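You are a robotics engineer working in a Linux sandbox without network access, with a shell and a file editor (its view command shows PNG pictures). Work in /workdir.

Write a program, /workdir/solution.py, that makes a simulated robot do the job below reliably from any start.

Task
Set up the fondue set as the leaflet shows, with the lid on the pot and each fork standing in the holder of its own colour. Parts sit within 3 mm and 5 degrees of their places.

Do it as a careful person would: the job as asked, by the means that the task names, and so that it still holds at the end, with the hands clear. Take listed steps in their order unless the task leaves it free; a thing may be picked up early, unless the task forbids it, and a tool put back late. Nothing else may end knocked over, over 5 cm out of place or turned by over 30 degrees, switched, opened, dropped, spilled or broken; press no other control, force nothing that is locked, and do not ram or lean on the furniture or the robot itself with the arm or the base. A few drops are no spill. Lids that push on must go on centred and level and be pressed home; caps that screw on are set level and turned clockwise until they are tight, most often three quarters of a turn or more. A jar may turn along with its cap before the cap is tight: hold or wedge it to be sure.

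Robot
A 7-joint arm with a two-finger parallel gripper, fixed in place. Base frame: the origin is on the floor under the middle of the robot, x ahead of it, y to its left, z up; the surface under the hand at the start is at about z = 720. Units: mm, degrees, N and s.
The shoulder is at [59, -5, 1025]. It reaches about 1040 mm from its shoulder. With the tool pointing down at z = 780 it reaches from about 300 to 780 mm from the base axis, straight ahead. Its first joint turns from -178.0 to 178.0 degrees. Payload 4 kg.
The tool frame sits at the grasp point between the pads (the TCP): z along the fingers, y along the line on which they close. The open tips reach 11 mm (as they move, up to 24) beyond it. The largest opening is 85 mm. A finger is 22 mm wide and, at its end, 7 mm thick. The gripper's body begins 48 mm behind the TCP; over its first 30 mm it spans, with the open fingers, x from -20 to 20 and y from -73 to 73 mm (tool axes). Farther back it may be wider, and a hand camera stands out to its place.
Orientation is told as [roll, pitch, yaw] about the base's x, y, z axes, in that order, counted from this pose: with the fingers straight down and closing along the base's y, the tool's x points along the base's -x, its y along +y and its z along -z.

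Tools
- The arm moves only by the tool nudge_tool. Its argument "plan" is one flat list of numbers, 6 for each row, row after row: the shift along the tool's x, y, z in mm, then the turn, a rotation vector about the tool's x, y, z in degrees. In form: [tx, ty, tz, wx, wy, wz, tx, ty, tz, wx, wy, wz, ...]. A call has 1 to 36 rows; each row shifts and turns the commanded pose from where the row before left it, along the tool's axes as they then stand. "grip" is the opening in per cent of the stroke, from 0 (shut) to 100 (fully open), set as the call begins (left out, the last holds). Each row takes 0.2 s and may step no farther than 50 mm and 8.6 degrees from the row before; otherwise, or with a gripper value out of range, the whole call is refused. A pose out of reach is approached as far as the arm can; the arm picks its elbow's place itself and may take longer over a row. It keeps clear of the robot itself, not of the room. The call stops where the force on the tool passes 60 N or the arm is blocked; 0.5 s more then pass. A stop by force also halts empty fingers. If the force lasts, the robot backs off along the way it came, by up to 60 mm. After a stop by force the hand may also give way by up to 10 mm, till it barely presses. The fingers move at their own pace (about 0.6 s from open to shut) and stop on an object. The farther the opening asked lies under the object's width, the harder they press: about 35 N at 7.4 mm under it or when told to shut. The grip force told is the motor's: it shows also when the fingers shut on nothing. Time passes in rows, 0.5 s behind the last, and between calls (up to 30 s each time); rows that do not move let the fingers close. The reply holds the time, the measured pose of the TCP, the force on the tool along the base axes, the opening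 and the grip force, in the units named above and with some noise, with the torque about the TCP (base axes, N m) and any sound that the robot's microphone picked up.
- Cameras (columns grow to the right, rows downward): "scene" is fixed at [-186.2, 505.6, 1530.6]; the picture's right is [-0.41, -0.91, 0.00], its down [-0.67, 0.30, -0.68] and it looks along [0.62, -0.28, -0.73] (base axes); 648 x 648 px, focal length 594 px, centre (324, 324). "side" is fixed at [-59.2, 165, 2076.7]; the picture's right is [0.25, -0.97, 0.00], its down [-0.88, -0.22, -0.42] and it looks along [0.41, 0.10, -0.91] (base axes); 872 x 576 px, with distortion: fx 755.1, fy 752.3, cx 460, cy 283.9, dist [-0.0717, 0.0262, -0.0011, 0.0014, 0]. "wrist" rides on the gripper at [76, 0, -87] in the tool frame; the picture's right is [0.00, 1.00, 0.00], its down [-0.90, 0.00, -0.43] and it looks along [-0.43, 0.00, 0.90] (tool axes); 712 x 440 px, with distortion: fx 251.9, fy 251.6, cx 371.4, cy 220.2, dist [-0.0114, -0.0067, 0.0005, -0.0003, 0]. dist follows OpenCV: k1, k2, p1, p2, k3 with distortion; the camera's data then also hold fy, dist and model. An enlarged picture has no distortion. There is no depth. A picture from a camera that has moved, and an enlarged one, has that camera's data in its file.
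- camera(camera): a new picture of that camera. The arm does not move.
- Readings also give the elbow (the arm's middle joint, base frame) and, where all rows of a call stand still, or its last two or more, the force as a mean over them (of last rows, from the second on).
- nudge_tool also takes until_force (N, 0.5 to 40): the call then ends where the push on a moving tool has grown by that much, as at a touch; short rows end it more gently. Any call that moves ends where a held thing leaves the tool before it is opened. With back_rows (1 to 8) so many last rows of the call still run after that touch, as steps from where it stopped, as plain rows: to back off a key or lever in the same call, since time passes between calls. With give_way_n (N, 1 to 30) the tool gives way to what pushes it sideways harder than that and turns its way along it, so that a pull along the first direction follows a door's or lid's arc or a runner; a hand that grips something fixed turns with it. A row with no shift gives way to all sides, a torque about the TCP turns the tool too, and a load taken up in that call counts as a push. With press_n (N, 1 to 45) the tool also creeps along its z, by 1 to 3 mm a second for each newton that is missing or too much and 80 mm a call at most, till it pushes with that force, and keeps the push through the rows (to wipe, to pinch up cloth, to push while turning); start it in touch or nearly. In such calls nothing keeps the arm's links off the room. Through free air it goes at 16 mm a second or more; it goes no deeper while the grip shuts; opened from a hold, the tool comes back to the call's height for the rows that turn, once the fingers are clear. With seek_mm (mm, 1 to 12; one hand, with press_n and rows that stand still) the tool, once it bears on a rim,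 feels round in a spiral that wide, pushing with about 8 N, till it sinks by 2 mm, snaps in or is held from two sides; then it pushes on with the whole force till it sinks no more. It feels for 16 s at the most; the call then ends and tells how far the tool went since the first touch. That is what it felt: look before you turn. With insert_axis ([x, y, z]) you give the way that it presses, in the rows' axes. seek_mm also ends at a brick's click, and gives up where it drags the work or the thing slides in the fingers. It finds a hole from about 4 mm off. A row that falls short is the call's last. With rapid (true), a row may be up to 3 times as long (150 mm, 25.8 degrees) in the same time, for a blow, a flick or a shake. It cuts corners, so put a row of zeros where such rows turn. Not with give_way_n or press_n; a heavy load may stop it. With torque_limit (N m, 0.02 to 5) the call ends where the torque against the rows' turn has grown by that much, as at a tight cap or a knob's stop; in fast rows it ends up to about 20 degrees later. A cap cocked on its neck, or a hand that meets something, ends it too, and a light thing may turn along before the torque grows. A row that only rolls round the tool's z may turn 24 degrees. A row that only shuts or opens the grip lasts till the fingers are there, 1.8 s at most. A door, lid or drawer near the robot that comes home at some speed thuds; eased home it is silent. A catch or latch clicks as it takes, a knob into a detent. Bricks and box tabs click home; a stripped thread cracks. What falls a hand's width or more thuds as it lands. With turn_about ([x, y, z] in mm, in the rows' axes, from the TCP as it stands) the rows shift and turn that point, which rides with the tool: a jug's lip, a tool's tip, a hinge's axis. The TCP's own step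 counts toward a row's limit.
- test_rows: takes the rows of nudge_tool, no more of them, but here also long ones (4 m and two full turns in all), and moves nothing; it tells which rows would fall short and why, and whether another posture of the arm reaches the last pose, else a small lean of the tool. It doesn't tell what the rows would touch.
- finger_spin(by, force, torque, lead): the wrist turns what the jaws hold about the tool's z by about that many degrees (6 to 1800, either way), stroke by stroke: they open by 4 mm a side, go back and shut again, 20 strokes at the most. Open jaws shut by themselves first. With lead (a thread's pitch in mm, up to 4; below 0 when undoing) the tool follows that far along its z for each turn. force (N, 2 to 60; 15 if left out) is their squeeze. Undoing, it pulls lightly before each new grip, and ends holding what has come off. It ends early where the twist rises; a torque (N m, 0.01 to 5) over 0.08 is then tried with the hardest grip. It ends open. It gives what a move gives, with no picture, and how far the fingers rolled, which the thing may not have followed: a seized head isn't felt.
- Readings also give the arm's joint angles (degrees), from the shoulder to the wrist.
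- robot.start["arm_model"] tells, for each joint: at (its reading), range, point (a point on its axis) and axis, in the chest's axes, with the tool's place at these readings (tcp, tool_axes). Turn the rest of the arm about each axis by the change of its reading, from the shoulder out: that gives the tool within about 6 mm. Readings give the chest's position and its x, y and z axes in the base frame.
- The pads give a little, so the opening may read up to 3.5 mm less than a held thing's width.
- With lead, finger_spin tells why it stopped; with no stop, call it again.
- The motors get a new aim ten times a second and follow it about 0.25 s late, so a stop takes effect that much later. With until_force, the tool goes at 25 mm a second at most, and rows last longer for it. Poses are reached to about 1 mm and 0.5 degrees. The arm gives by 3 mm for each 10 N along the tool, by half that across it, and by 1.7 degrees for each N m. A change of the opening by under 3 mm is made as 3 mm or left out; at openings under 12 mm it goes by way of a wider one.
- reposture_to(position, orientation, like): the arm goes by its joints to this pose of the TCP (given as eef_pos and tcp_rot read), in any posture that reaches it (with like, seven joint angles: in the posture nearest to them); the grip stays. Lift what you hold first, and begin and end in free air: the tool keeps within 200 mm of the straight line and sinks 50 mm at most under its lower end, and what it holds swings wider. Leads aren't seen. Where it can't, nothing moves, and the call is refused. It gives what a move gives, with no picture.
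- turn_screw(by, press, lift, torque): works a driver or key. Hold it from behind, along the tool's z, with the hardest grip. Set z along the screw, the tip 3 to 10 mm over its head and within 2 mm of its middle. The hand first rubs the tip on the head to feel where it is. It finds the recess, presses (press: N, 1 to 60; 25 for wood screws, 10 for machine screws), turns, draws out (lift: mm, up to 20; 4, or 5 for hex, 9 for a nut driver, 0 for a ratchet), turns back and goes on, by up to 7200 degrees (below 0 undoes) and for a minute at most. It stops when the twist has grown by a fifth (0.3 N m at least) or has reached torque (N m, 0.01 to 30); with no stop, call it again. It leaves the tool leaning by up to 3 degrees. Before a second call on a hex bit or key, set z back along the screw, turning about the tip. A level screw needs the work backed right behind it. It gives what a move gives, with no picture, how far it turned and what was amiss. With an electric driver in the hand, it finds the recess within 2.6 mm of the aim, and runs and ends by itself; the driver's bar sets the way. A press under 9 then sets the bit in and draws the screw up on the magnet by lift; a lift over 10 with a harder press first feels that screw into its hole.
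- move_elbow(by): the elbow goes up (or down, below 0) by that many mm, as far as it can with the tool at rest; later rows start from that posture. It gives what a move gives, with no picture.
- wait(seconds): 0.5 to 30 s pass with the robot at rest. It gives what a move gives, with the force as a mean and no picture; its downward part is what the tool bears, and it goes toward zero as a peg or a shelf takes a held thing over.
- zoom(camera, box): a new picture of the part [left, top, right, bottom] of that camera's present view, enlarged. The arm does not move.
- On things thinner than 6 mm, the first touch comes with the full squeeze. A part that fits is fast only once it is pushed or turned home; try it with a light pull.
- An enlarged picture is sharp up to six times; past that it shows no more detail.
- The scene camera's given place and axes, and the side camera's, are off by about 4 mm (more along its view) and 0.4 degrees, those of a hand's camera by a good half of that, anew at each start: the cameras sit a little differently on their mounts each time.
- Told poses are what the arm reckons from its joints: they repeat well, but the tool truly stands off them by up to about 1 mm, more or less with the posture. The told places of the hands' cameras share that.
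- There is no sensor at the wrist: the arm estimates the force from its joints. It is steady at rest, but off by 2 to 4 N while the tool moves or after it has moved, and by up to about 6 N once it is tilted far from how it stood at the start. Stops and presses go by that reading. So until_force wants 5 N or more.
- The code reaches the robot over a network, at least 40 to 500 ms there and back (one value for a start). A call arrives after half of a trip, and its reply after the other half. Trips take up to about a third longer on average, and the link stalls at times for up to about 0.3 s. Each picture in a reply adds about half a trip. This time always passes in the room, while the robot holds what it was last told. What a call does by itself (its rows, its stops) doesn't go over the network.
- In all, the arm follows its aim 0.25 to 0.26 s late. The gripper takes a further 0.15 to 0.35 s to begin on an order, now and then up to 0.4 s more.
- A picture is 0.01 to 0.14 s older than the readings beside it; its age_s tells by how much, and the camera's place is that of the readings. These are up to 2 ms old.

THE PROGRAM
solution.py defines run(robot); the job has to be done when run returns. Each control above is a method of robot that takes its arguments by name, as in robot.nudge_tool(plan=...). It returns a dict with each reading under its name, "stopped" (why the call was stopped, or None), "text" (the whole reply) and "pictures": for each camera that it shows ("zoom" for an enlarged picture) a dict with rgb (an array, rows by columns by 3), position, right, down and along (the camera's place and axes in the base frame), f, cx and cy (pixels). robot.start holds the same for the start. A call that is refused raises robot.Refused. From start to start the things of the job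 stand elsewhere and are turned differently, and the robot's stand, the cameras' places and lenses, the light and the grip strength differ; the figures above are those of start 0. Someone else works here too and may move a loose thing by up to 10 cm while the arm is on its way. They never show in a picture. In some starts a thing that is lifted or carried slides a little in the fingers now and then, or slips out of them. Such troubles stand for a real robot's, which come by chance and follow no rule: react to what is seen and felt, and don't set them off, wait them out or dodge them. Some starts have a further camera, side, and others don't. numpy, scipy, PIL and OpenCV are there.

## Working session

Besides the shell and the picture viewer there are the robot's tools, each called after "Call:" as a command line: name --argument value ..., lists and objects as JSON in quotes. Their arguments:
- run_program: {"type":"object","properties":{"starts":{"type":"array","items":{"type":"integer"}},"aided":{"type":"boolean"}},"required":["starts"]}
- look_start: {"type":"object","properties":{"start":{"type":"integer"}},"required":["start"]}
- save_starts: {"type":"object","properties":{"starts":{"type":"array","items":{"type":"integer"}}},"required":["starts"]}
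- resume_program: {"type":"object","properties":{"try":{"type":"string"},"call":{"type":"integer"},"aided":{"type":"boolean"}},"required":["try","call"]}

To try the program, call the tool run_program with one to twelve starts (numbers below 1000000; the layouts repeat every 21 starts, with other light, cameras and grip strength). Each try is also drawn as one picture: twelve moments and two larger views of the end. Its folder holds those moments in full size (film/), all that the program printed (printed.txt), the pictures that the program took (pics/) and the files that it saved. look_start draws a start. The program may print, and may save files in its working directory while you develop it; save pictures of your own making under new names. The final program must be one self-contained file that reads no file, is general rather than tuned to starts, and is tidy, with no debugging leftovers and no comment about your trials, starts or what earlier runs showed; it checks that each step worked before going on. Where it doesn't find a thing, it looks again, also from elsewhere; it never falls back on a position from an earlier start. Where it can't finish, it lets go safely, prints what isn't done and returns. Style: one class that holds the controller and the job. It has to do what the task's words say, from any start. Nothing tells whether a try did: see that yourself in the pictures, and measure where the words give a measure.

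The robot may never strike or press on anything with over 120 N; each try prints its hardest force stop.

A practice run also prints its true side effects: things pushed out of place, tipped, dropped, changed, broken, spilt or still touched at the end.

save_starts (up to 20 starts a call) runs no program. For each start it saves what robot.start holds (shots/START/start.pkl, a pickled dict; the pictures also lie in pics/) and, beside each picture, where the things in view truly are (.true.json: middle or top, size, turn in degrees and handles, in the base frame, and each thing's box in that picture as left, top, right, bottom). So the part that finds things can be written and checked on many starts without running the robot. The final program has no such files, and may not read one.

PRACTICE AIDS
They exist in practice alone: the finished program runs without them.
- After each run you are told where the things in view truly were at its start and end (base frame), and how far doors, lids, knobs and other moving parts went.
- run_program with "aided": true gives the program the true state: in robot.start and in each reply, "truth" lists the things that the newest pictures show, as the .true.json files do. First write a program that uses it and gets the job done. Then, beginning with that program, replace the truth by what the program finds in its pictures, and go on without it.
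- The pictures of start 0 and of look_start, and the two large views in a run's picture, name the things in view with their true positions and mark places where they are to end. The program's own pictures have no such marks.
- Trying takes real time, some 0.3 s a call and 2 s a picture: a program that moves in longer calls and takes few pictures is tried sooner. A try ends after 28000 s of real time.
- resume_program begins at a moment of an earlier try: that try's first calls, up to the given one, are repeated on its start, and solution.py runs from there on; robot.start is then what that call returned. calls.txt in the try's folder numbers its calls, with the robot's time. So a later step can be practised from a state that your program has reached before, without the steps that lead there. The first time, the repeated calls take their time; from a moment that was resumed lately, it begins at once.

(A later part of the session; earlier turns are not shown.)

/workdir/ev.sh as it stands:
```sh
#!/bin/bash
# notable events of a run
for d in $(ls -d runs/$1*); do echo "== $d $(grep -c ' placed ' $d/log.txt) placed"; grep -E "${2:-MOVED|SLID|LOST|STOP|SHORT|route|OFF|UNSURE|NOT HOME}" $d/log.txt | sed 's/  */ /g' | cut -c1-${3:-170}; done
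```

Call:
run_program --starts '[113,114,115,116,117,118,119,120,121,122,123,124]'

```text
start 113: the program ran to its end; ended at 561 s after 312 calls; force stops 0; side effects: none; picture: runs/037_start113/film.png
truly, at the start (base frame, mm): fondue stand base middle [514.0, 281.0, 749.0], turned -45.0 degrees; burner cup middle [309.0, 237.0, 734.0], turned -43.0 degrees; fuel tin middle [383.0, 158.0, 738.0], turned -165.0 degrees; flame collar middle [473.0, 68.0, 728.0], turned -71.0 degrees; bowed leg middle [472.0, 595.0, 781.0], turned 47.0 degrees; bowed leg middle [510.0, 559.0, 781.0], turned 47.0 degrees; bowed leg middle [548.0, 523.0, 781.0], turned 47.0 degrees; pot ring middle [378.0, 448.0, 725.0], turned -23.0 degrees; fondue pot middle [811.0, 166.0, 751.0], turned 124.0 degrees; pot lid middle [706.0, -20.0, 740.0], turned 172.0 degrees; red fondue fork middle [248.0, 355.0, 808.0], turned -28.0 degrees; yellow fondue fork middle [190.0, 336.0, 808.0], turned -28.0 degrees; green fondue fork middle [286.0, 335.0, 808.0], turned -28.0 degrees; blue fondue fork middle [228.0, 316.0, 808.0], turned -28.0 degrees; white fondue fork middle [265.0, 296.0, 808.0], turned -28.0 degrees; orange fondue fork middle [210.0, 375.0, 808.0], turned -28.0 degrees
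truly, at the end (base frame, mm): fondue stand base middle [514.0, 281.0, 749.0], turned -45.0 degrees; burner cup middle [515.0, 281.0, 743.0], turned -43.0 degrees; fuel tin middle [515.0, 280.0, 751.0], turned -149.0 degrees; flame collar middle [516.0, 279.0, 765.0], turned -45.0 degrees; bowed leg middle [464.0, 230.0, 778.0], turned -135.0 degrees; bowed leg middle [496.0, 350.0, 778.0], turned 105.0 degrees; bowed leg middle [583.0, 262.0, 778.0], turned -15.0 degrees; pot ring middle [508.0, 274.0, 819.0], turned -45.0 degrees; fondue pot middle [514.0, 281.0, 849.0], turned -135.0 degrees; pot lid middle [514.0, 281.0, 894.0], turned -159.0 degrees; red fondue fork middle [443.0, 353.0, 811.0], turned 0.0 degrees; yellow fondue fork middle [417.0, 312.0, 811.0], turned -16.0 degrees; green fondue fork middle [416.0, 270.0, 812.0], turned -139.0 degrees; blue fondue fork middle [503.0, 177.0, 812.0], turned 52.0 degrees; white fondue fork middle [549.0, 188.0, 812.0], turned -60.0 degrees; orange fondue fork middle [586.0, 208.0, 812.0], turned -91.0 degrees
The fondue set is set up.

start 114: the program ran to its end; ended at 1003 s after 462 calls; force stops 0; side effects: none; picture: runs/037_start114/film.png
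truly, at the start (base frame, mm): fondue stand base middle [488.0, 374.0, 749.0], turned -45.0 degrees; burner cup middle [243.0, 278.0, 734.0], turned 26.0 degrees; fuel tin middle [356.0, 252.0, 738.0], turned -80.0 degrees; flame collar middle [414.0, 197.0, 728.0], turned -61.0 degrees; bowed leg middle [374.0, 683.0, 781.0], turned 50.0 degrees; bowed leg middle [415.0, 650.0, 781.0], turned 50.0 degrees; bowed leg middle [455.0, 617.0, 781.0], turned 50.0 degrees; pot ring middle [305.0, 530.0, 725.0], turned -20.0 degrees; fondue pot middle [771.0, 196.0, 751.0], turned -122.0 degrees; pot lid middle [553.0, 125.0, 740.0], turned -47.0 degrees; red fondue fork middle [218.0, 444.0, 808.0], turned -45.0 degrees; yellow fondue fork middle [157.0, 444.0, 808.0], turned -45.0 degrees; green fondue fork middle [248.0, 414.0, 808.0], turned -45.0 degrees; blue fondue fork middle [187.0, 413.0, 808.0], turned -45.0 degrees; white fondue fork middle [217.0, 383.0, 808.0], turned -45.0 degrees; orange fondue fork middle [188.0, 475.0, 808.0], turned -45.0 degrees
truly, at the end (base frame, mm): fondue stand base middle [488.0, 374.0, 749.0], turned -45.0 degrees; burner cup middle [489.0, 374.0, 743.0], turned -4.0 degrees; fuel tin middle [489.0, 374.0, 751.0], turned -35.0 degrees; flame collar middle [490.0, 375.0, 765.0], turned -45.0 degrees; bowed leg middle [437.0, 324.0, 778.0], turned -135.0 degrees; bowed leg middle [470.0, 443.0, 778.0], turned 105.0 degrees; bowed leg middle [557.0, 356.0, 778.0], turned -15.0 degrees; pot ring middle [482.0, 368.0, 819.0], turned -45.0 degrees; fondue pot middle [489.0, 374.0, 849.0], turned -135.0 degrees; pot lid middle [489.0, 374.0, 894.0], turned -19.0 degrees; red fondue fork middle [417.0, 445.0, 812.0], turned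 0.0 degrees; yellow fondue fork middle [395.0, 413.0, 811.0], turned -45.0 degrees; green fondue fork middle [383.0, 368.0, 811.0], turned -126.0 degrees; blue fondue fork middle [475.0, 273.0, 811.0], turned 86.0 degrees; white fondue fork middle [526.0, 279.0, 811.0], turned -73.0 degrees; orange fondue fork middle [564.0, 302.0, 811.0], turned -89.0 degrees
The fondue set is set up.

start 115: the program ran to its end; ended at 567 s after 311 calls; force stops 0; side effects: none; picture: runs/037_start115/film.png
truly, at the start (base frame, mm): fondue stand base middle [587.0, 205.0, 749.0], turned -47.0 degrees; burner cup middle [355.0, 152.0, 734.0], turned -160.0 degrees; fuel tin middle [437.0, 81.0, 738.0], turned 177.0 degrees; flame collar middle [694.0, 344.0, 728.0], turned 78.0 degrees; bowed leg middle [539.0, 528.0, 781.0], turned 41.0 degrees; bowed leg middle [573.0, 489.0, 781.0], turned 41.0 degrees; bowed leg middle [608.0, 450.0, 781.0], turned 41.0 degrees; pot ring middle [448.0, 385.0, 725.0], turned -19.0 degrees; fondue pot middle [810.0, 64.0, 751.0], turned 177.0 degrees; pot lid middle [647.0, -54.0, 740.0], turned 38.0 degrees; red fondue fork middle [360.0, 303.0, 808.0], turned -45.0 degrees; yellow fondue fork middle [298.0, 302.0, 808.0], turned -45.0 degrees; green fondue fork middle [390.0, 272.0, 808.0], turned -45.0 degrees; blue fondue fork middle [328.0, 272.0, 808.0], turned -45.0 degrees; white fondue fork middle [359.0, 242.0, 808.0], turned -45.0 degrees; orange fondue fork middle [329.0, 333.0, 808.0], turned -45.0 degrees
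truly, at the end (base frame, mm): fondue stand base middle [587.0, 205.0, 749.0], turned -47.0 degrees; burner cup middle [587.0, 205.0, 743.0], turned -133.0 degrees; fuel tin middle [588.0, 204.0, 751.0], turned -171.0 degrees; flame collar middle [588.0, 205.0, 765.0], turned 73.0 degrees; bowed leg middle [534.0, 156.0, 778.0], turned -137.0 degrees; bowed leg middle [571.0, 274.0, 778.0], turned 103.0 degrees; bowed leg middle [655.0, 183.0, 778.0], turned -17.0 degrees; pot ring middle [580.0, 199.0, 819.0], turned -47.0 degrees; fondue pot middle [586.0, 204.0, 849.0], turned -137.0 degrees; pot lid middle [587.0, 204.0, 894.0], turned 65.0 degrees; red fondue fork middle [518.0, 275.0, 811.0], turned 178.0 degrees; yellow fondue fork middle [496.0, 245.0, 811.0], turned -62.0 degrees; green fondue fork middle [481.0, 199.0, 812.0], turned 43.0 degrees; blue fondue fork middle [571.0, 105.0, 811.0], turned 58.0 degrees; white fondue fork middle [619.0, 108.0, 812.0], turned -63.0 degrees; orange fondue fork middle [659.0, 130.0, 811.0], turned -93.0 degrees
The fondue set is set up.

start 116: the program ran to its end; ended at 708 s after 328 calls; force stops 0; side effects: none; picture: runs/037_start116/film.png
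truly, at the start (base frame, mm): fondue stand base middle [585.0, 210.0, 749.0], turned -45.0 degrees; burner cup middle [404.0, 148.0, 734.0], turned 41.0 degrees; fuel tin middle [313.0, 186.0, 738.0], turned 128.0 degrees; flame collar middle [509.0, 40.0, 728.0], turned -45.0 degrees; bowed leg middle [557.0, 502.0, 781.0], turned 53.0 degrees; bowed leg middle [599.0, 470.0, 781.0], turned 53.0 degrees; bowed leg middle [640.0, 439.0, 781.0], turned 53.0 degrees; pot ring middle [448.0, 377.0, 725.0], turned -23.0 degrees; fondue pot middle [861.0, 93.0, 751.0], turned -172.0 degrees; pot lid middle [681.0, -93.0, 740.0], turned -2.0 degrees; red fondue fork middle [351.0, 300.0, 808.0], turned -38.0 degrees; yellow fondue fork middle [290.0, 292.0, 808.0], turned -38.0 degrees; green fondue fork middle [385.0, 273.0, 808.0], turned -38.0 degrees; blue fondue fork middle [324.0, 265.0, 808.0], turned -38.0 degrees; white fondue fork middle [357.0, 239.0, 808.0], turned -38.0 degrees; orange fondue fork middle [317.0, 326.0, 808.0], turned -38.0 degrees
truly, at the end (base frame, mm): fondue stand base middle [585.0, 210.0, 749.0], turned -45.0 degrees; burner cup middle [585.0, 211.0, 743.0], turned 86.0 degrees; fuel tin middle [585.0, 211.0, 751.0], turned -142.0 degrees; flame collar middle [585.0, 210.0, 765.0], turned -45.0 degrees; bowed leg middle [534.0, 160.0, 778.0], turned -135.0 degrees; bowed leg middle [566.0, 279.0, 778.0], turned 105.0 degrees; bowed leg middle [654.0, 192.0, 778.0], turned -15.0 degrees; pot ring middle [578.0, 204.0, 819.0], turned -45.0 degrees; fondue pot middle [585.0, 210.0, 849.0], turned -135.0 degrees; pot lid middle [585.0, 211.0, 894.0], turned 28.0 degrees; red fondue fork middle [513.0, 283.0, 811.0], turned 90.0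 degrees; yellow fondue fork middle [486.0, 244.0, 811.0], turned -59.0 degrees; green fondue fork middle [479.0, 200.0, 812.0], turned 48.0 degrees; blue fondue fork middle [574.0, 105.0, 812.0], turned -121.0 degrees; white fondue fork middle [623.0, 113.0, 812.0], turned -47.0 degrees; orange fondue fork middle [656.0, 138.0, 811.0], turned -45.0 degrees
The fondue set is set up.

start 117: the program ran to its end; ended at 533 s after 310 calls; force stops 0; side effects: none; picture: runs/037_start117/film.png
truly, at the start (base frame, mm): fondue stand base middle [566.0, 233.0, 749.0], turned -45.0 degrees; burner cup middle [344.0, 203.0, 734.0], turned 133.0 degrees; fuel tin middle [415.0, 140.0, 738.0], turned -67.0 degrees; flame collar middle [496.0, 51.0, 728.0], turned 57.0 degrees; bowed leg middle [553.0, 534.0, 781.0], turned 41.0 degrees; bowed leg middle [587.0, 495.0, 781.0], turned 41.0 degrees; bowed leg middle [621.0, 456.0, 781.0], turned 41.0 degrees; pot ring middle [408.0, 423.0, 725.0], turned -25.0 degrees; fondue pot middle [791.0, 132.0, 751.0], turned -119.0 degrees; pot lid middle [656.0, -33.0, 740.0], turned 111.0 degrees; red fondue fork middle [314.0, 340.0, 808.0], turned -48.0 degrees; yellow fondue fork middle [253.0, 342.0, 808.0], turned -48.0 degrees; green fondue fork middle [343.0, 308.0, 808.0], turned -48.0 degrees; blue fondue fork middle [281.0, 310.0, 808.0], turned -48.0 degrees; white fondue fork middle [310.0, 278.0, 808.0], turned -48.0 degrees; orange fondue fork middle [285.0, 372.0, 808.0], turned -48.0 degrees
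truly, at the end (base frame, mm): fondue stand base middle [566.0, 233.0, 749.0], turned -45.0 degrees; burner cup middle [567.0, 233.0, 743.0], turned 148.0 degrees; fuel tin middle [567.0, 233.0, 751.0], turned -52.0 degrees; flame collar middle [567.0, 234.0, 765.0], turned 74.0 degrees; bowed leg middle [516.0, 183.0, 778.0], turned -135.0 degrees; bowed leg middle [548.0, 302.0, 778.0], turned 105.0 degrees; bowed leg middle [635.0, 214.0, 778.0], turned -15.0 degrees; pot ring middle [560.0, 227.0, 819.0], turned -46.0 degrees; fondue pot middle [566.0, 233.0, 849.0], turned -135.0 degrees; pot lid middle [566.0, 233.0, 894.0], turned 141.0 degrees; red fondue fork middle [498.0, 305.0, 812.0], turned -1.0 degrees; yellow fondue fork middle [472.0, 266.0, 812.0], turned -31.0 degrees; green fondue fork middle [463.0, 226.0, 812.0], turned -135.0 degrees; blue fondue fork middle [557.0, 131.0, 811.0], turned -137.0 degrees; white fondue fork middle [602.0, 134.0, 812.0], turned 118.0 degrees; orange fondue fork middle [639.0, 163.0, 812.0], turned -91.0 degrees
The fondue set is set up.

start 118: the program ran to its end; ended at 563 s after 307 calls; force stops 0; side effects: none; picture: runs/037_start118/film.png
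truly, at the start (base frame, mm): fondue stand base middle [508.0, 378.0, 749.0], turned -46.0 degrees; burner cup middle [212.0, 375.0, 734.0], turned -145.0 degrees; fuel tin middle [324.0, 330.0, 738.0], turned -69.0 degrees; flame collar middle [445.0, 193.0, 728.0], turned -72.0 degrees; bowed leg middle [435.0, 697.0, 781.0], turned 42.0 degrees; bowed leg middle [470.0, 658.0, 781.0], turned 42.0 degrees; bowed leg middle [505.0, 620.0, 781.0], turned 42.0 degrees; pot ring middle [335.0, 566.0, 725.0], turned -47.0 degrees; fondue pot middle [762.0, 207.0, 751.0], turned 7.0 degrees; pot lid middle [551.0, 105.0, 740.0], turned 47.0 degrees; red fondue fork middle [254.0, 480.0, 808.0], turned -45.0 degrees; yellow fondue fork middle [192.0, 479.0, 808.0], turned -45.0 degrees; green fondue fork middle [284.0, 449.0, 808.0], turned -45.0 degrees; blue fondue fork middle [222.0, 449.0, 808.0], turned -45.0 degrees; white fondue fork middle [253.0, 418.0, 808.0], turned -45.0 degrees; orange fondue fork middle [223.0, 510.0, 808.0], turned -45.0 degrees
truly, at the end (base frame, mm): fondue stand base middle [508.0, 378.0, 749.0], turned -46.0 degrees; burner cup middle [508.0, 379.0, 743.0], turned 19.0 degrees; fuel tin middle [509.0, 379.0, 751.0], turned -70.0 degrees; flame collar middle [509.0, 378.0, 765.0], turned -46.0 degrees; bowed leg middle [457.0, 329.0, 778.0], turned -136.0 degrees; bowed leg middle [491.0, 447.0, 778.0], turned 104.0 degrees; bowed leg middle [577.0, 359.0, 778.0], turned -16.0 degrees; pot ring middle [503.0, 372.0, 819.0], turned -46.0 degrees; fondue pot middle [510.0, 378.0, 849.0], turned 44.0 degrees; pot lid middle [509.0, 378.0, 894.0], turned 76.0 degrees; red fondue fork middle [438.0, 452.0, 811.0], turned 179.0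 degrees; yellow fondue fork middle [417.0, 415.0, 811.0], turned -92.0 degrees; green fondue fork middle [404.0, 369.0, 812.0], turned 58.0 degrees; blue fondue fork middle [498.0, 276.0, 811.0], turned -136.0 degrees; white fondue fork middle [542.0, 282.0, 811.0], turned -75.0 degrees; orange fondue fork middle [579.0, 302.0, 812.0], turned -92.0 degrees
The fondue set is set up.

start 119: the program ran to its end; ended at 574 s after 310 calls; force stops 0; side effects: none; picture: runs/037_start119/film.png
truly, at the start (base frame, mm): fondue stand base middle [474.0, 285.0, 749.0], turned -42.0 degrees; burner cup middle [241.0, 249.0, 734.0], turned 166.0 degrees; fuel tin middle [285.0, 181.0, 738.0], turned -47.0 degrees; flame collar middle [365.0, 100.0, 728.0], turned -49.0 degrees; bowed leg middle [386.0, 605.0, 781.0], turned 40.0 degrees; bowed leg middle [419.0, 566.0, 781.0], turned 40.0 degrees; bowed leg middle [453.0, 526.0, 781.0], turned 40.0 degrees; pot ring middle [305.0, 458.0, 725.0], turned -25.0 degrees; fondue pot middle [711.0, 147.0, 751.0], turned 122.0 degrees; pot lid middle [532.0, 40.0, 740.0], turned -128.0 degrees; red fondue fork middle [201.0, 383.0, 808.0], turned -47.0 degrees; yellow fondue fork middle [139.0, 385.0, 808.0], turned -47.0 degrees; green fondue fork middle [230.0, 352.0, 808.0], turned -47.0 degrees; blue fondue fork middle [169.0, 353.0, 808.0], turned -47.0 degrees; white fondue fork middle [198.0, 322.0, 808.0], turned -47.0 degrees; orange fondue fork middle [171.0, 415.0, 808.0], turned -47.0 degrees
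truly, at the end (base frame, mm): fondue stand base middle [474.0, 285.0, 749.0], turned -42.0 degrees; burner cup middle [474.0, 285.0, 743.0], turned -161.0 degrees; fuel tin middle [474.0, 285.0, 751.0], turned -45.0 degrees; flame collar middle [474.0, 284.0, 765.0], turned -12.0 degrees; bowed leg middle [426.0, 232.0, 778.0], turned -132.0 degrees; bowed leg middle [452.0, 353.0, 778.0], turned 108.0 degrees; bowed leg middle [544.0, 270.0, 778.0], turned -12.0 degrees; pot ring middle [468.0, 278.0, 819.0], turned -42.0 degrees; fondue pot middle [474.0, 285.0, 849.0], turned -132.0 degrees; pot lid middle [474.0, 285.0, 894.0], turned -95.0 degrees; red fondue fork middle [395.0, 355.0, 812.0], turned 2.0 degrees; yellow fondue fork middle [379.0, 318.0, 811.0], turned -42.0 degrees; green fondue fork middle [375.0, 273.0, 812.0], turned -132.0 degrees; blue fondue fork middle [470.0, 183.0, 811.0], turned -177.0 degrees; white fondue fork middle [512.0, 187.0, 812.0], turned 108.0 degrees; orange fondue fork middle [549.0, 217.0, 811.0], turned -103.0 degrees
The fondue set is set up.

start 120: the program ran to its end; ended at 674 s after 327 calls; force stops 0; side effects: none; picture: runs/037_start120/film.png
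truly, at the start (base frame, mm): fondue stand base middle [452.0, 271.0, 749.0], turned -46.0 degrees; burner cup middle [234.0, 225.0, 734.0], turned -51.0 degrees; fuel tin middle [310.0, 179.0, 738.0], turned -56.0 degrees; flame collar middle [372.0, 115.0, 728.0], turned 50.0 degrees; bowed leg middle [408.0, 590.0, 781.0], turned 47.0 degrees; bowed leg middle [446.0, 555.0, 781.0], turned 47.0 degrees; bowed leg middle [484.0, 519.0, 781.0], turned 47.0 degrees; pot ring middle [320.0, 452.0, 725.0], turned 55.0 degrees; fondue pot middle [654.0, 100.0, 751.0], turned 35.0 degrees; pot lid middle [479.0, -22.0, 740.0], turned -59.0 degrees; red fondue fork middle [203.0, 361.0, 808.0], turned -47.0 degrees; yellow fondue fork middle [141.0, 362.0, 808.0], turned -47.0 degrees; green fondue fork middle [232.0, 329.0, 808.0], turned -47.0 degrees; blue fondue fork middle [171.0, 331.0, 808.0], turned -47.0 degrees; white fondue fork middle [200.0, 299.0, 808.0], turned -47.0 degrees; orange fondue fork middle [173.0, 392.0, 808.0], turned -47.0 degrees
truly, at the end (base frame, mm): fondue stand base middle [452.0, 271.0, 749.0], turned -46.0 degrees; burner cup middle [452.0, 271.0, 743.0], turned -38.0 degrees; fuel tin middle [453.0, 270.0, 751.0], turned -56.0 degrees; flame collar middle [454.0, 271.0, 765.0], turned 44.0 degrees; bowed leg middle [400.0, 221.0, 778.0], turned -136.0 degrees; bowed leg middle [435.0, 340.0, 778.0], turned 104.0 degrees; bowed leg middle [520.0, 251.0, 778.0], turned -16.0 degrees; pot ring middle [460.0, 269.0, 819.0], turned 74.0 degrees; fondue pot middle [452.0, 271.0, 849.0], turned 45.0 degrees; pot lid middle [453.0, 271.0, 894.0], turned -29.0 degrees; red fondue fork middle [381.0, 344.0, 811.0], turned -1.0 degrees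; yellow fondue fork middle [358.0, 305.0, 812.0], turned -46.0 degrees; green fondue fork middle [353.0, 265.0, 812.0], turned 45.0 degrees; blue fondue fork middle [445.0, 168.0, 811.0], turned 63.0 degrees; white fondue fork middle [485.0, 178.0, 812.0], turned 89.0 degrees; orange fondue fork middle [519.0, 198.0, 811.0], turned -91.0 degrees
The fondue set is set up.

start 121: the program ran to its end; ended at 579 s after 308 calls; force stops 0; side effects: none; picture: runs/037_start121/film.png
truly, at the start (base frame, mm): fondue stand base middle [479.0, 245.0, 749.0], turned -45.0 degrees; burner cup middle [212.0, 213.0, 734.0], turned -33.0 degrees; fuel tin middle [290.0, 177.0, 738.0], turned 21.0 degrees; flame collar middle [496.0, 22.0, 728.0], turned -18.0 degrees; bowed leg middle [444.0, 571.0, 781.0], turned 42.0 degrees; bowed leg middle [479.0, 532.0, 781.0], turned 42.0 degrees; bowed leg middle [513.0, 494.0, 781.0], turned 42.0 degrees; pot ring middle [342.0, 413.0, 725.0], turned -23.0 degrees; fondue pot middle [790.0, 67.0, 751.0], turned -19.0 degrees; pot lid middle [607.0, -59.0, 740.0], turned -35.0 degrees; red fondue fork middle [254.0, 338.0, 808.0], turned -45.0 degrees; yellow fondue fork middle [192.0, 338.0, 808.0], turned -45.0 degrees; green fondue fork middle [284.0, 308.0, 808.0], turned -45.0 degrees; blue fondue fork middle [222.0, 307.0, 808.0], turned -45.0 degrees; white fondue fork middle [253.0, 277.0, 808.0], turned -45.0 degrees; orange fondue fork middle [223.0, 369.0, 808.0], turned -45.0 degrees
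truly, at the end (base frame, mm): fondue stand base middle [479.0, 245.0, 749.0], turned -45.0 degrees; burner cup middle [479.0, 245.0, 743.0], turned 132.0 degrees; fuel tin middle [479.0, 245.0, 751.0], turned 20.0 degrees; flame collar middle [479.0, 245.0, 765.0], turned 15.0 degrees; bowed leg middle [428.0, 195.0, 778.0], turned -135.0 degrees; bowed leg middle [460.0, 315.0, 778.0], turned 105.0 degrees; bowed leg middle [548.0, 227.0, 778.0], turned -15.0 degrees; pot ring middle [476.0, 254.0, 819.0], turned -165.0 degrees; fondue pot middle [480.0, 246.0, 849.0], turned 45.0 degrees; pot lid middle [480.0, 246.0, 894.0], turned -5.0 degrees; red fondue fork middle [407.0, 317.0, 811.0], turned 0.0 degrees; yellow fondue fork middle [382.0, 280.0, 811.0], turned -45.0 degrees; green fondue fork middle [379.0, 239.0, 812.0], turned -135.0 degrees; blue fondue fork middle [472.0, 147.0, 812.0], turned -136.0 degrees; white fondue fork middle [514.0, 149.0, 811.0], turned 89.0 degrees; orange fondue fork middle [555.0, 173.0, 811.0], turned -87.0 degrees
The fondue set is set up.

start 122: the program ran to its end; ended at 757 s after 373 calls; force stops 0; side effects: none; picture: runs/037_start122/film.png
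truly, at the start (base frame, mm): fondue stand base middle [549.0, 245.0, 749.0], turned -45.0 degrees; burner cup middle [360.0, 202.0, 734.0], turned 36.0 degrees; fuel tin middle [435.0, 98.0, 738.0], turned -37.0 degrees; flame collar middle [524.0, 39.0, 728.0], turned 131.0 degrees; bowed leg middle [524.0, 537.0, 781.0], turned 40.0 degrees; bowed leg middle [557.0, 497.0, 781.0], turned 40.0 degrees; bowed leg middle [591.0, 458.0, 781.0], turned 40.0 degrees; pot ring middle [415.0, 411.0, 725.0], turned -28.0 degrees; fondue pot middle [829.0, 79.0, 751.0], turned -48.0 degrees; pot lid middle [656.0, -13.0, 740.0], turned 41.0 degrees; red fondue fork middle [285.0, 335.0, 808.0], turned -38.0 degrees; yellow fondue fork middle [224.0, 326.0, 808.0], turned -38.0 degrees; green fondue fork middle [319.0, 308.0, 808.0], turned -38.0 degrees; blue fondue fork middle [258.0, 300.0, 808.0], turned -38.0 degrees; white fondue fork middle [292.0, 274.0, 808.0], turned -38.0 degrees; orange fondue fork middle [251.0, 361.0, 808.0], turned -38.0 degrees
truly, at the end (base frame, mm): fondue stand base middle [549.0, 245.0, 749.0], turned -45.0 degrees; burner cup middle [550.0, 245.0, 743.0], turned 67.0 degrees; fuel tin middle [550.0, 245.0, 751.0], turned -22.0 degrees; flame collar middle [550.0, 245.0, 765.0], turned 135.0 degrees; bowed leg middle [499.0, 195.0, 778.0], turned -135.0 degrees; bowed leg middle [531.0, 314.0, 778.0], turned 105.0 degrees; bowed leg middle [619.0, 227.0, 778.0], turned -15.0 degrees; pot ring middle [544.0, 239.0, 819.0], turned -45.0 degrees; fondue pot middle [550.0, 245.0, 849.0], turned 45.0 degrees; pot lid middle [550.0, 244.0, 894.0], turned 70.0 degrees; red fondue fork middle [481.0, 316.0, 812.0], turned -180.0 degrees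; yellow fondue fork middle [452.0, 278.0, 812.0], turned -30.0 degrees; green fondue fork middle [447.0, 237.0, 811.0], turned -135.0 degrees; blue fondue fork middle [543.0, 141.0, 811.0], turned -140.0 degrees; white fondue fork middle [585.0, 149.0, 811.0], turned 105.0 degrees; orange fondue fork middle [622.0, 170.0, 812.0], turned -91.0 degrees
The fondue set is set up.

start 123: the program ran to its end; ended at 556 s after 307 calls; force stops 0; side effects: none; picture: runs/037_start123/film.png
truly, at the start (base frame, mm): fondue stand base middle [527.0, 241.0, 749.0], turned -48.0 degrees; burner cup middle [309.0, 211.0, 734.0], turned -154.0 degrees; fuel tin middle [362.0, 144.0, 738.0], turned -38.0 degrees; flame collar middle [397.0, 64.0, 728.0], turned -45.0 degrees; bowed leg middle [438.0, 575.0, 781.0], turned 39.0 degrees; bowed leg middle [470.0, 534.0, 781.0], turned 39.0 degrees; bowed leg middle [503.0, 494.0, 781.0], turned 39.0 degrees; pot ring middle [362.0, 426.0, 725.0], turned -142.0 degrees; fondue pot middle [757.0, 60.0, 751.0], turned 152.0 degrees; pot lid middle [578.0, -39.0, 740.0], turned 0.0 degrees; red fondue fork middle [242.0, 334.0, 808.0], turned -49.0 degrees; yellow fondue fork middle [180.0, 338.0, 808.0], turned -49.0 degrees; green fondue fork middle [270.0, 302.0, 808.0], turned -49.0 degrees; blue fondue fork middle [208.0, 305.0, 808.0], turned -49.0 degrees; white fondue fork middle [237.0, 273.0, 808.0], turned -49.0 degrees; orange fondue fork middle [213.0, 367.0, 808.0], turned -49.0 degrees
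truly, at the end (base frame, mm): fondue stand base middle [527.0, 241.0, 749.0], turned -48.0 degrees; burner cup middle [527.0, 241.0, 743.0], turned -141.0 degrees; fuel tin middle [526.0, 241.0, 751.0], turned -56.0 degrees; flame collar middle [526.0, 241.0, 765.0], turned -48.0 degrees; bowed leg middle [474.0, 193.0, 778.0], turned -138.0 degrees; bowed leg middle [512.0, 311.0, 778.0], turned 102.0 degrees; bowed leg middle [595.0, 219.0, 778.0], turned -18.0 degrees; pot ring middle [525.0, 250.0, 819.0], turned -168.0 degrees; fondue pot middle [528.0, 242.0, 849.0], turned -139.0 degrees; pot lid middle [529.0, 241.0, 894.0], turned 27.0 degrees; red fondue fork middle [460.0, 317.0, 812.0], turned -4.0 degrees; yellow fondue fork middle [433.0, 281.0, 812.0], turned -93.0 degrees; green fondue fork middle [422.0, 236.0, 812.0], turned -138.0 degrees; blue fondue fork middle [512.0, 144.0, 812.0], turned 55.0 degrees; white fondue fork middle [561.0, 144.0, 811.0], turned 88.0 degrees; orange fondue fork middle [598.0, 168.0, 811.0], turned -48.0 degrees
The fondue set is set up.

start 124: the program ran to its end; ended at 663 s after 310 calls; force stops 0; side effects: none; picture: runs/037_start124/film.png
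truly, at the start (base frame, mm): fondue stand base middle [549.0, 245.0, 749.0], turned -45.0 degrees; burner cup middle [316.0, 204.0, 734.0], turned 137.0 degrees; fuel tin middle [412.0, 120.0, 738.0], turned 32.0 degrees; flame collar middle [500.0, 46.0, 728.0], turned -43.0 degrees; bowed leg middle [511.0, 546.0, 781.0], turned 48.0 degrees; bowed leg middle [550.0, 511.0, 781.0], turned 48.0 degrees; bowed leg middle [588.0, 477.0, 781.0], turned 48.0 degrees; pot ring middle [413.0, 413.0, 725.0], turned -23.0 degrees; fondue pot middle [819.0, 85.0, 751.0], turned -19.0 degrees; pot lid middle [656.0, -48.0, 740.0], turned -178.0 degrees; red fondue fork middle [324.0, 338.0, 808.0], turned -45.0 degrees; yellow fondue fork middle [263.0, 338.0, 808.0], turned -45.0 degrees; green fondue fork middle [355.0, 308.0, 808.0], turned -45.0 degrees; blue fondue fork middle [293.0, 307.0, 808.0], turned -45.0 degrees; white fondue fork middle [324.0, 277.0, 808.0], turned -45.0 degrees; orange fondue fork middle [294.0, 369.0, 808.0], turned -45.0 degrees
truly, at the end (base frame, mm): fondue stand base middle [549.0, 245.0, 749.0], turned -45.0 degrees; burner cup middle [550.0, 246.0, 743.0], turned -163.0 degrees; fuel tin middle [550.0, 246.0, 751.0], turned 47.0 degrees; flame collar middle [550.0, 246.0, 765.0], turned -15.0 degrees; bowed leg middle [499.0, 195.0, 778.0], turned -135.0 degrees; bowed leg middle [531.0, 315.0, 778.0], turned 105.0 degrees; bowed leg middle [618.0, 227.0, 778.0], turned -15.0 degrees; pot ring middle [543.0, 240.0, 819.0], turned -45.0 degrees; fondue pot middle [550.0, 245.0, 849.0], turned 45.0 degrees; pot lid middle [549.0, 245.0, 894.0], turned -148.0 degrees; red fondue fork middle [478.0, 318.0, 811.0], turned 0.0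 degrees; yellow fondue fork middle [452.0, 279.0, 812.0], turned -60.0 degrees; green fondue fork middle [446.0, 238.0, 812.0], turned -135.0 degrees; blue fondue fork middle [538.0, 141.0, 812.0], turned 44.0 degrees; white fondue fork middle [584.0, 147.0, 812.0], turned 105.0 degrees; orange fondue fork middle [621.0, 170.0, 812.0], turned -90.0 degrees
The fondue set is set up.
```

```bash
cd /workdir && ./ev.sh 037 "LOST|STOPPED|SHORT|route|NOT HOME|closely|ASTRAY|blocked" 130; for d in runs/037*; do echo $(grep "fit base" $d/log.txt | tr -d '[]' | awk '{s+=$5*$5+$6*$6; n++} END{print sqrt(s/(n+1e-9))}') '|' $(grep -B8 -E "all well|ASTRAY" $d/log.txt | grep " fit " | tail -7 | awk '{print $NF}' | tr '\n' ' '); done
```

```text
== runs/037_start113 15 placed
== runs/037_start114 15 placed
 218.7 #102 NOT HOME
 233.1 #111 NOT HOME
 333.1 #157 NOT HOME
 346.3 #165 NOT HOME
 555.0 #259 LOST lid [515.8 152. 915.5]
 579.6 #272 closely lid 0.83 [545.08 131.71 740.11] 
 741.1 #351 LOST blue fork [357.9 304. 954.7]
 768.6 #364 closely blue fork 0.64 [421.23 295.99 734.69] 
 792.4 #371 TIGHT route 0.29
 842.5 #386 closely blue fork 0.7 [369.37 225.12 725.83] 
 884.2 #401 NOT HOME
 898.9 #409 NOT HOME
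== runs/037_start115 15 placed
== runs/037_start116 15 placed
 144.3 #60 LOST tin [315. 176.6 800.3]
 174.1 #73 closely tin 0.69 [304.14 185.72 738.36] 
== runs/037_start117 15 placed
== runs/037_start118 15 placed
== runs/037_start119 15 placed
== runs/037_start120 15 placed
 97.8 #37 LOST cup [248.7 221.6 796.6]
 124.6 #50 closely cup 0.66 [289.82 246.44 735.64] 
== runs/037_start121 15 placed
== runs/037_start122 15 placed
 193.0 #96 LOST first leg [596.1 462.9 854.6]
 225.9 #109 closely first leg 0.57 [591.11 457.84 780.13] 
 250.4 #118 LOST first leg [638.3 372.5 868.4]
 281.8 #131 closely first leg 0.59 [667.1 436.35 734.72] 
 334.8 #153 closely first leg 0.66 [525.66 46.79 734.49] 
== runs/037_start123 15 placed
== runs/037_start124 15 placed
0.503475 | 0.62 0.78 0.63 0.64 0.71 0.81 0.73
0.52639 | 0.66 0.73 0.68 0.72 0.78 0.76 0.77
0.359333 | 0.63 0.81 0.7 0.69 0.72 0.67 0.84
0.368827 | 0.63 0.77 0.75 0.73 0.71 0.8 0.77
0.334604 | 0.68 0.81 0.78 0.73 0.73 0.74 0.78
0.460456 | 0.64 0.85 0.63 0.75 0.74 0.76 0.74
0.496347 | 0.65 0.8 0.68 0.75 0.73 0.84 0.75
0.441792 | 0.68 0.79 0.76 0.72 0.78 0.71 0.76
0.598648 | 0.68 0.8 0.77 0.72 0.75 0.79 0.76
0.368646 | 0.66 0.77 0.78 0.68 0.75 0.79 0.77
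0.421489 | 0.63 0.78 0.64 0.66 0.69 0.67 0.75
0.265305 | 0.58 0.77 0.71 0.63 0.71 0.75 0.74
```

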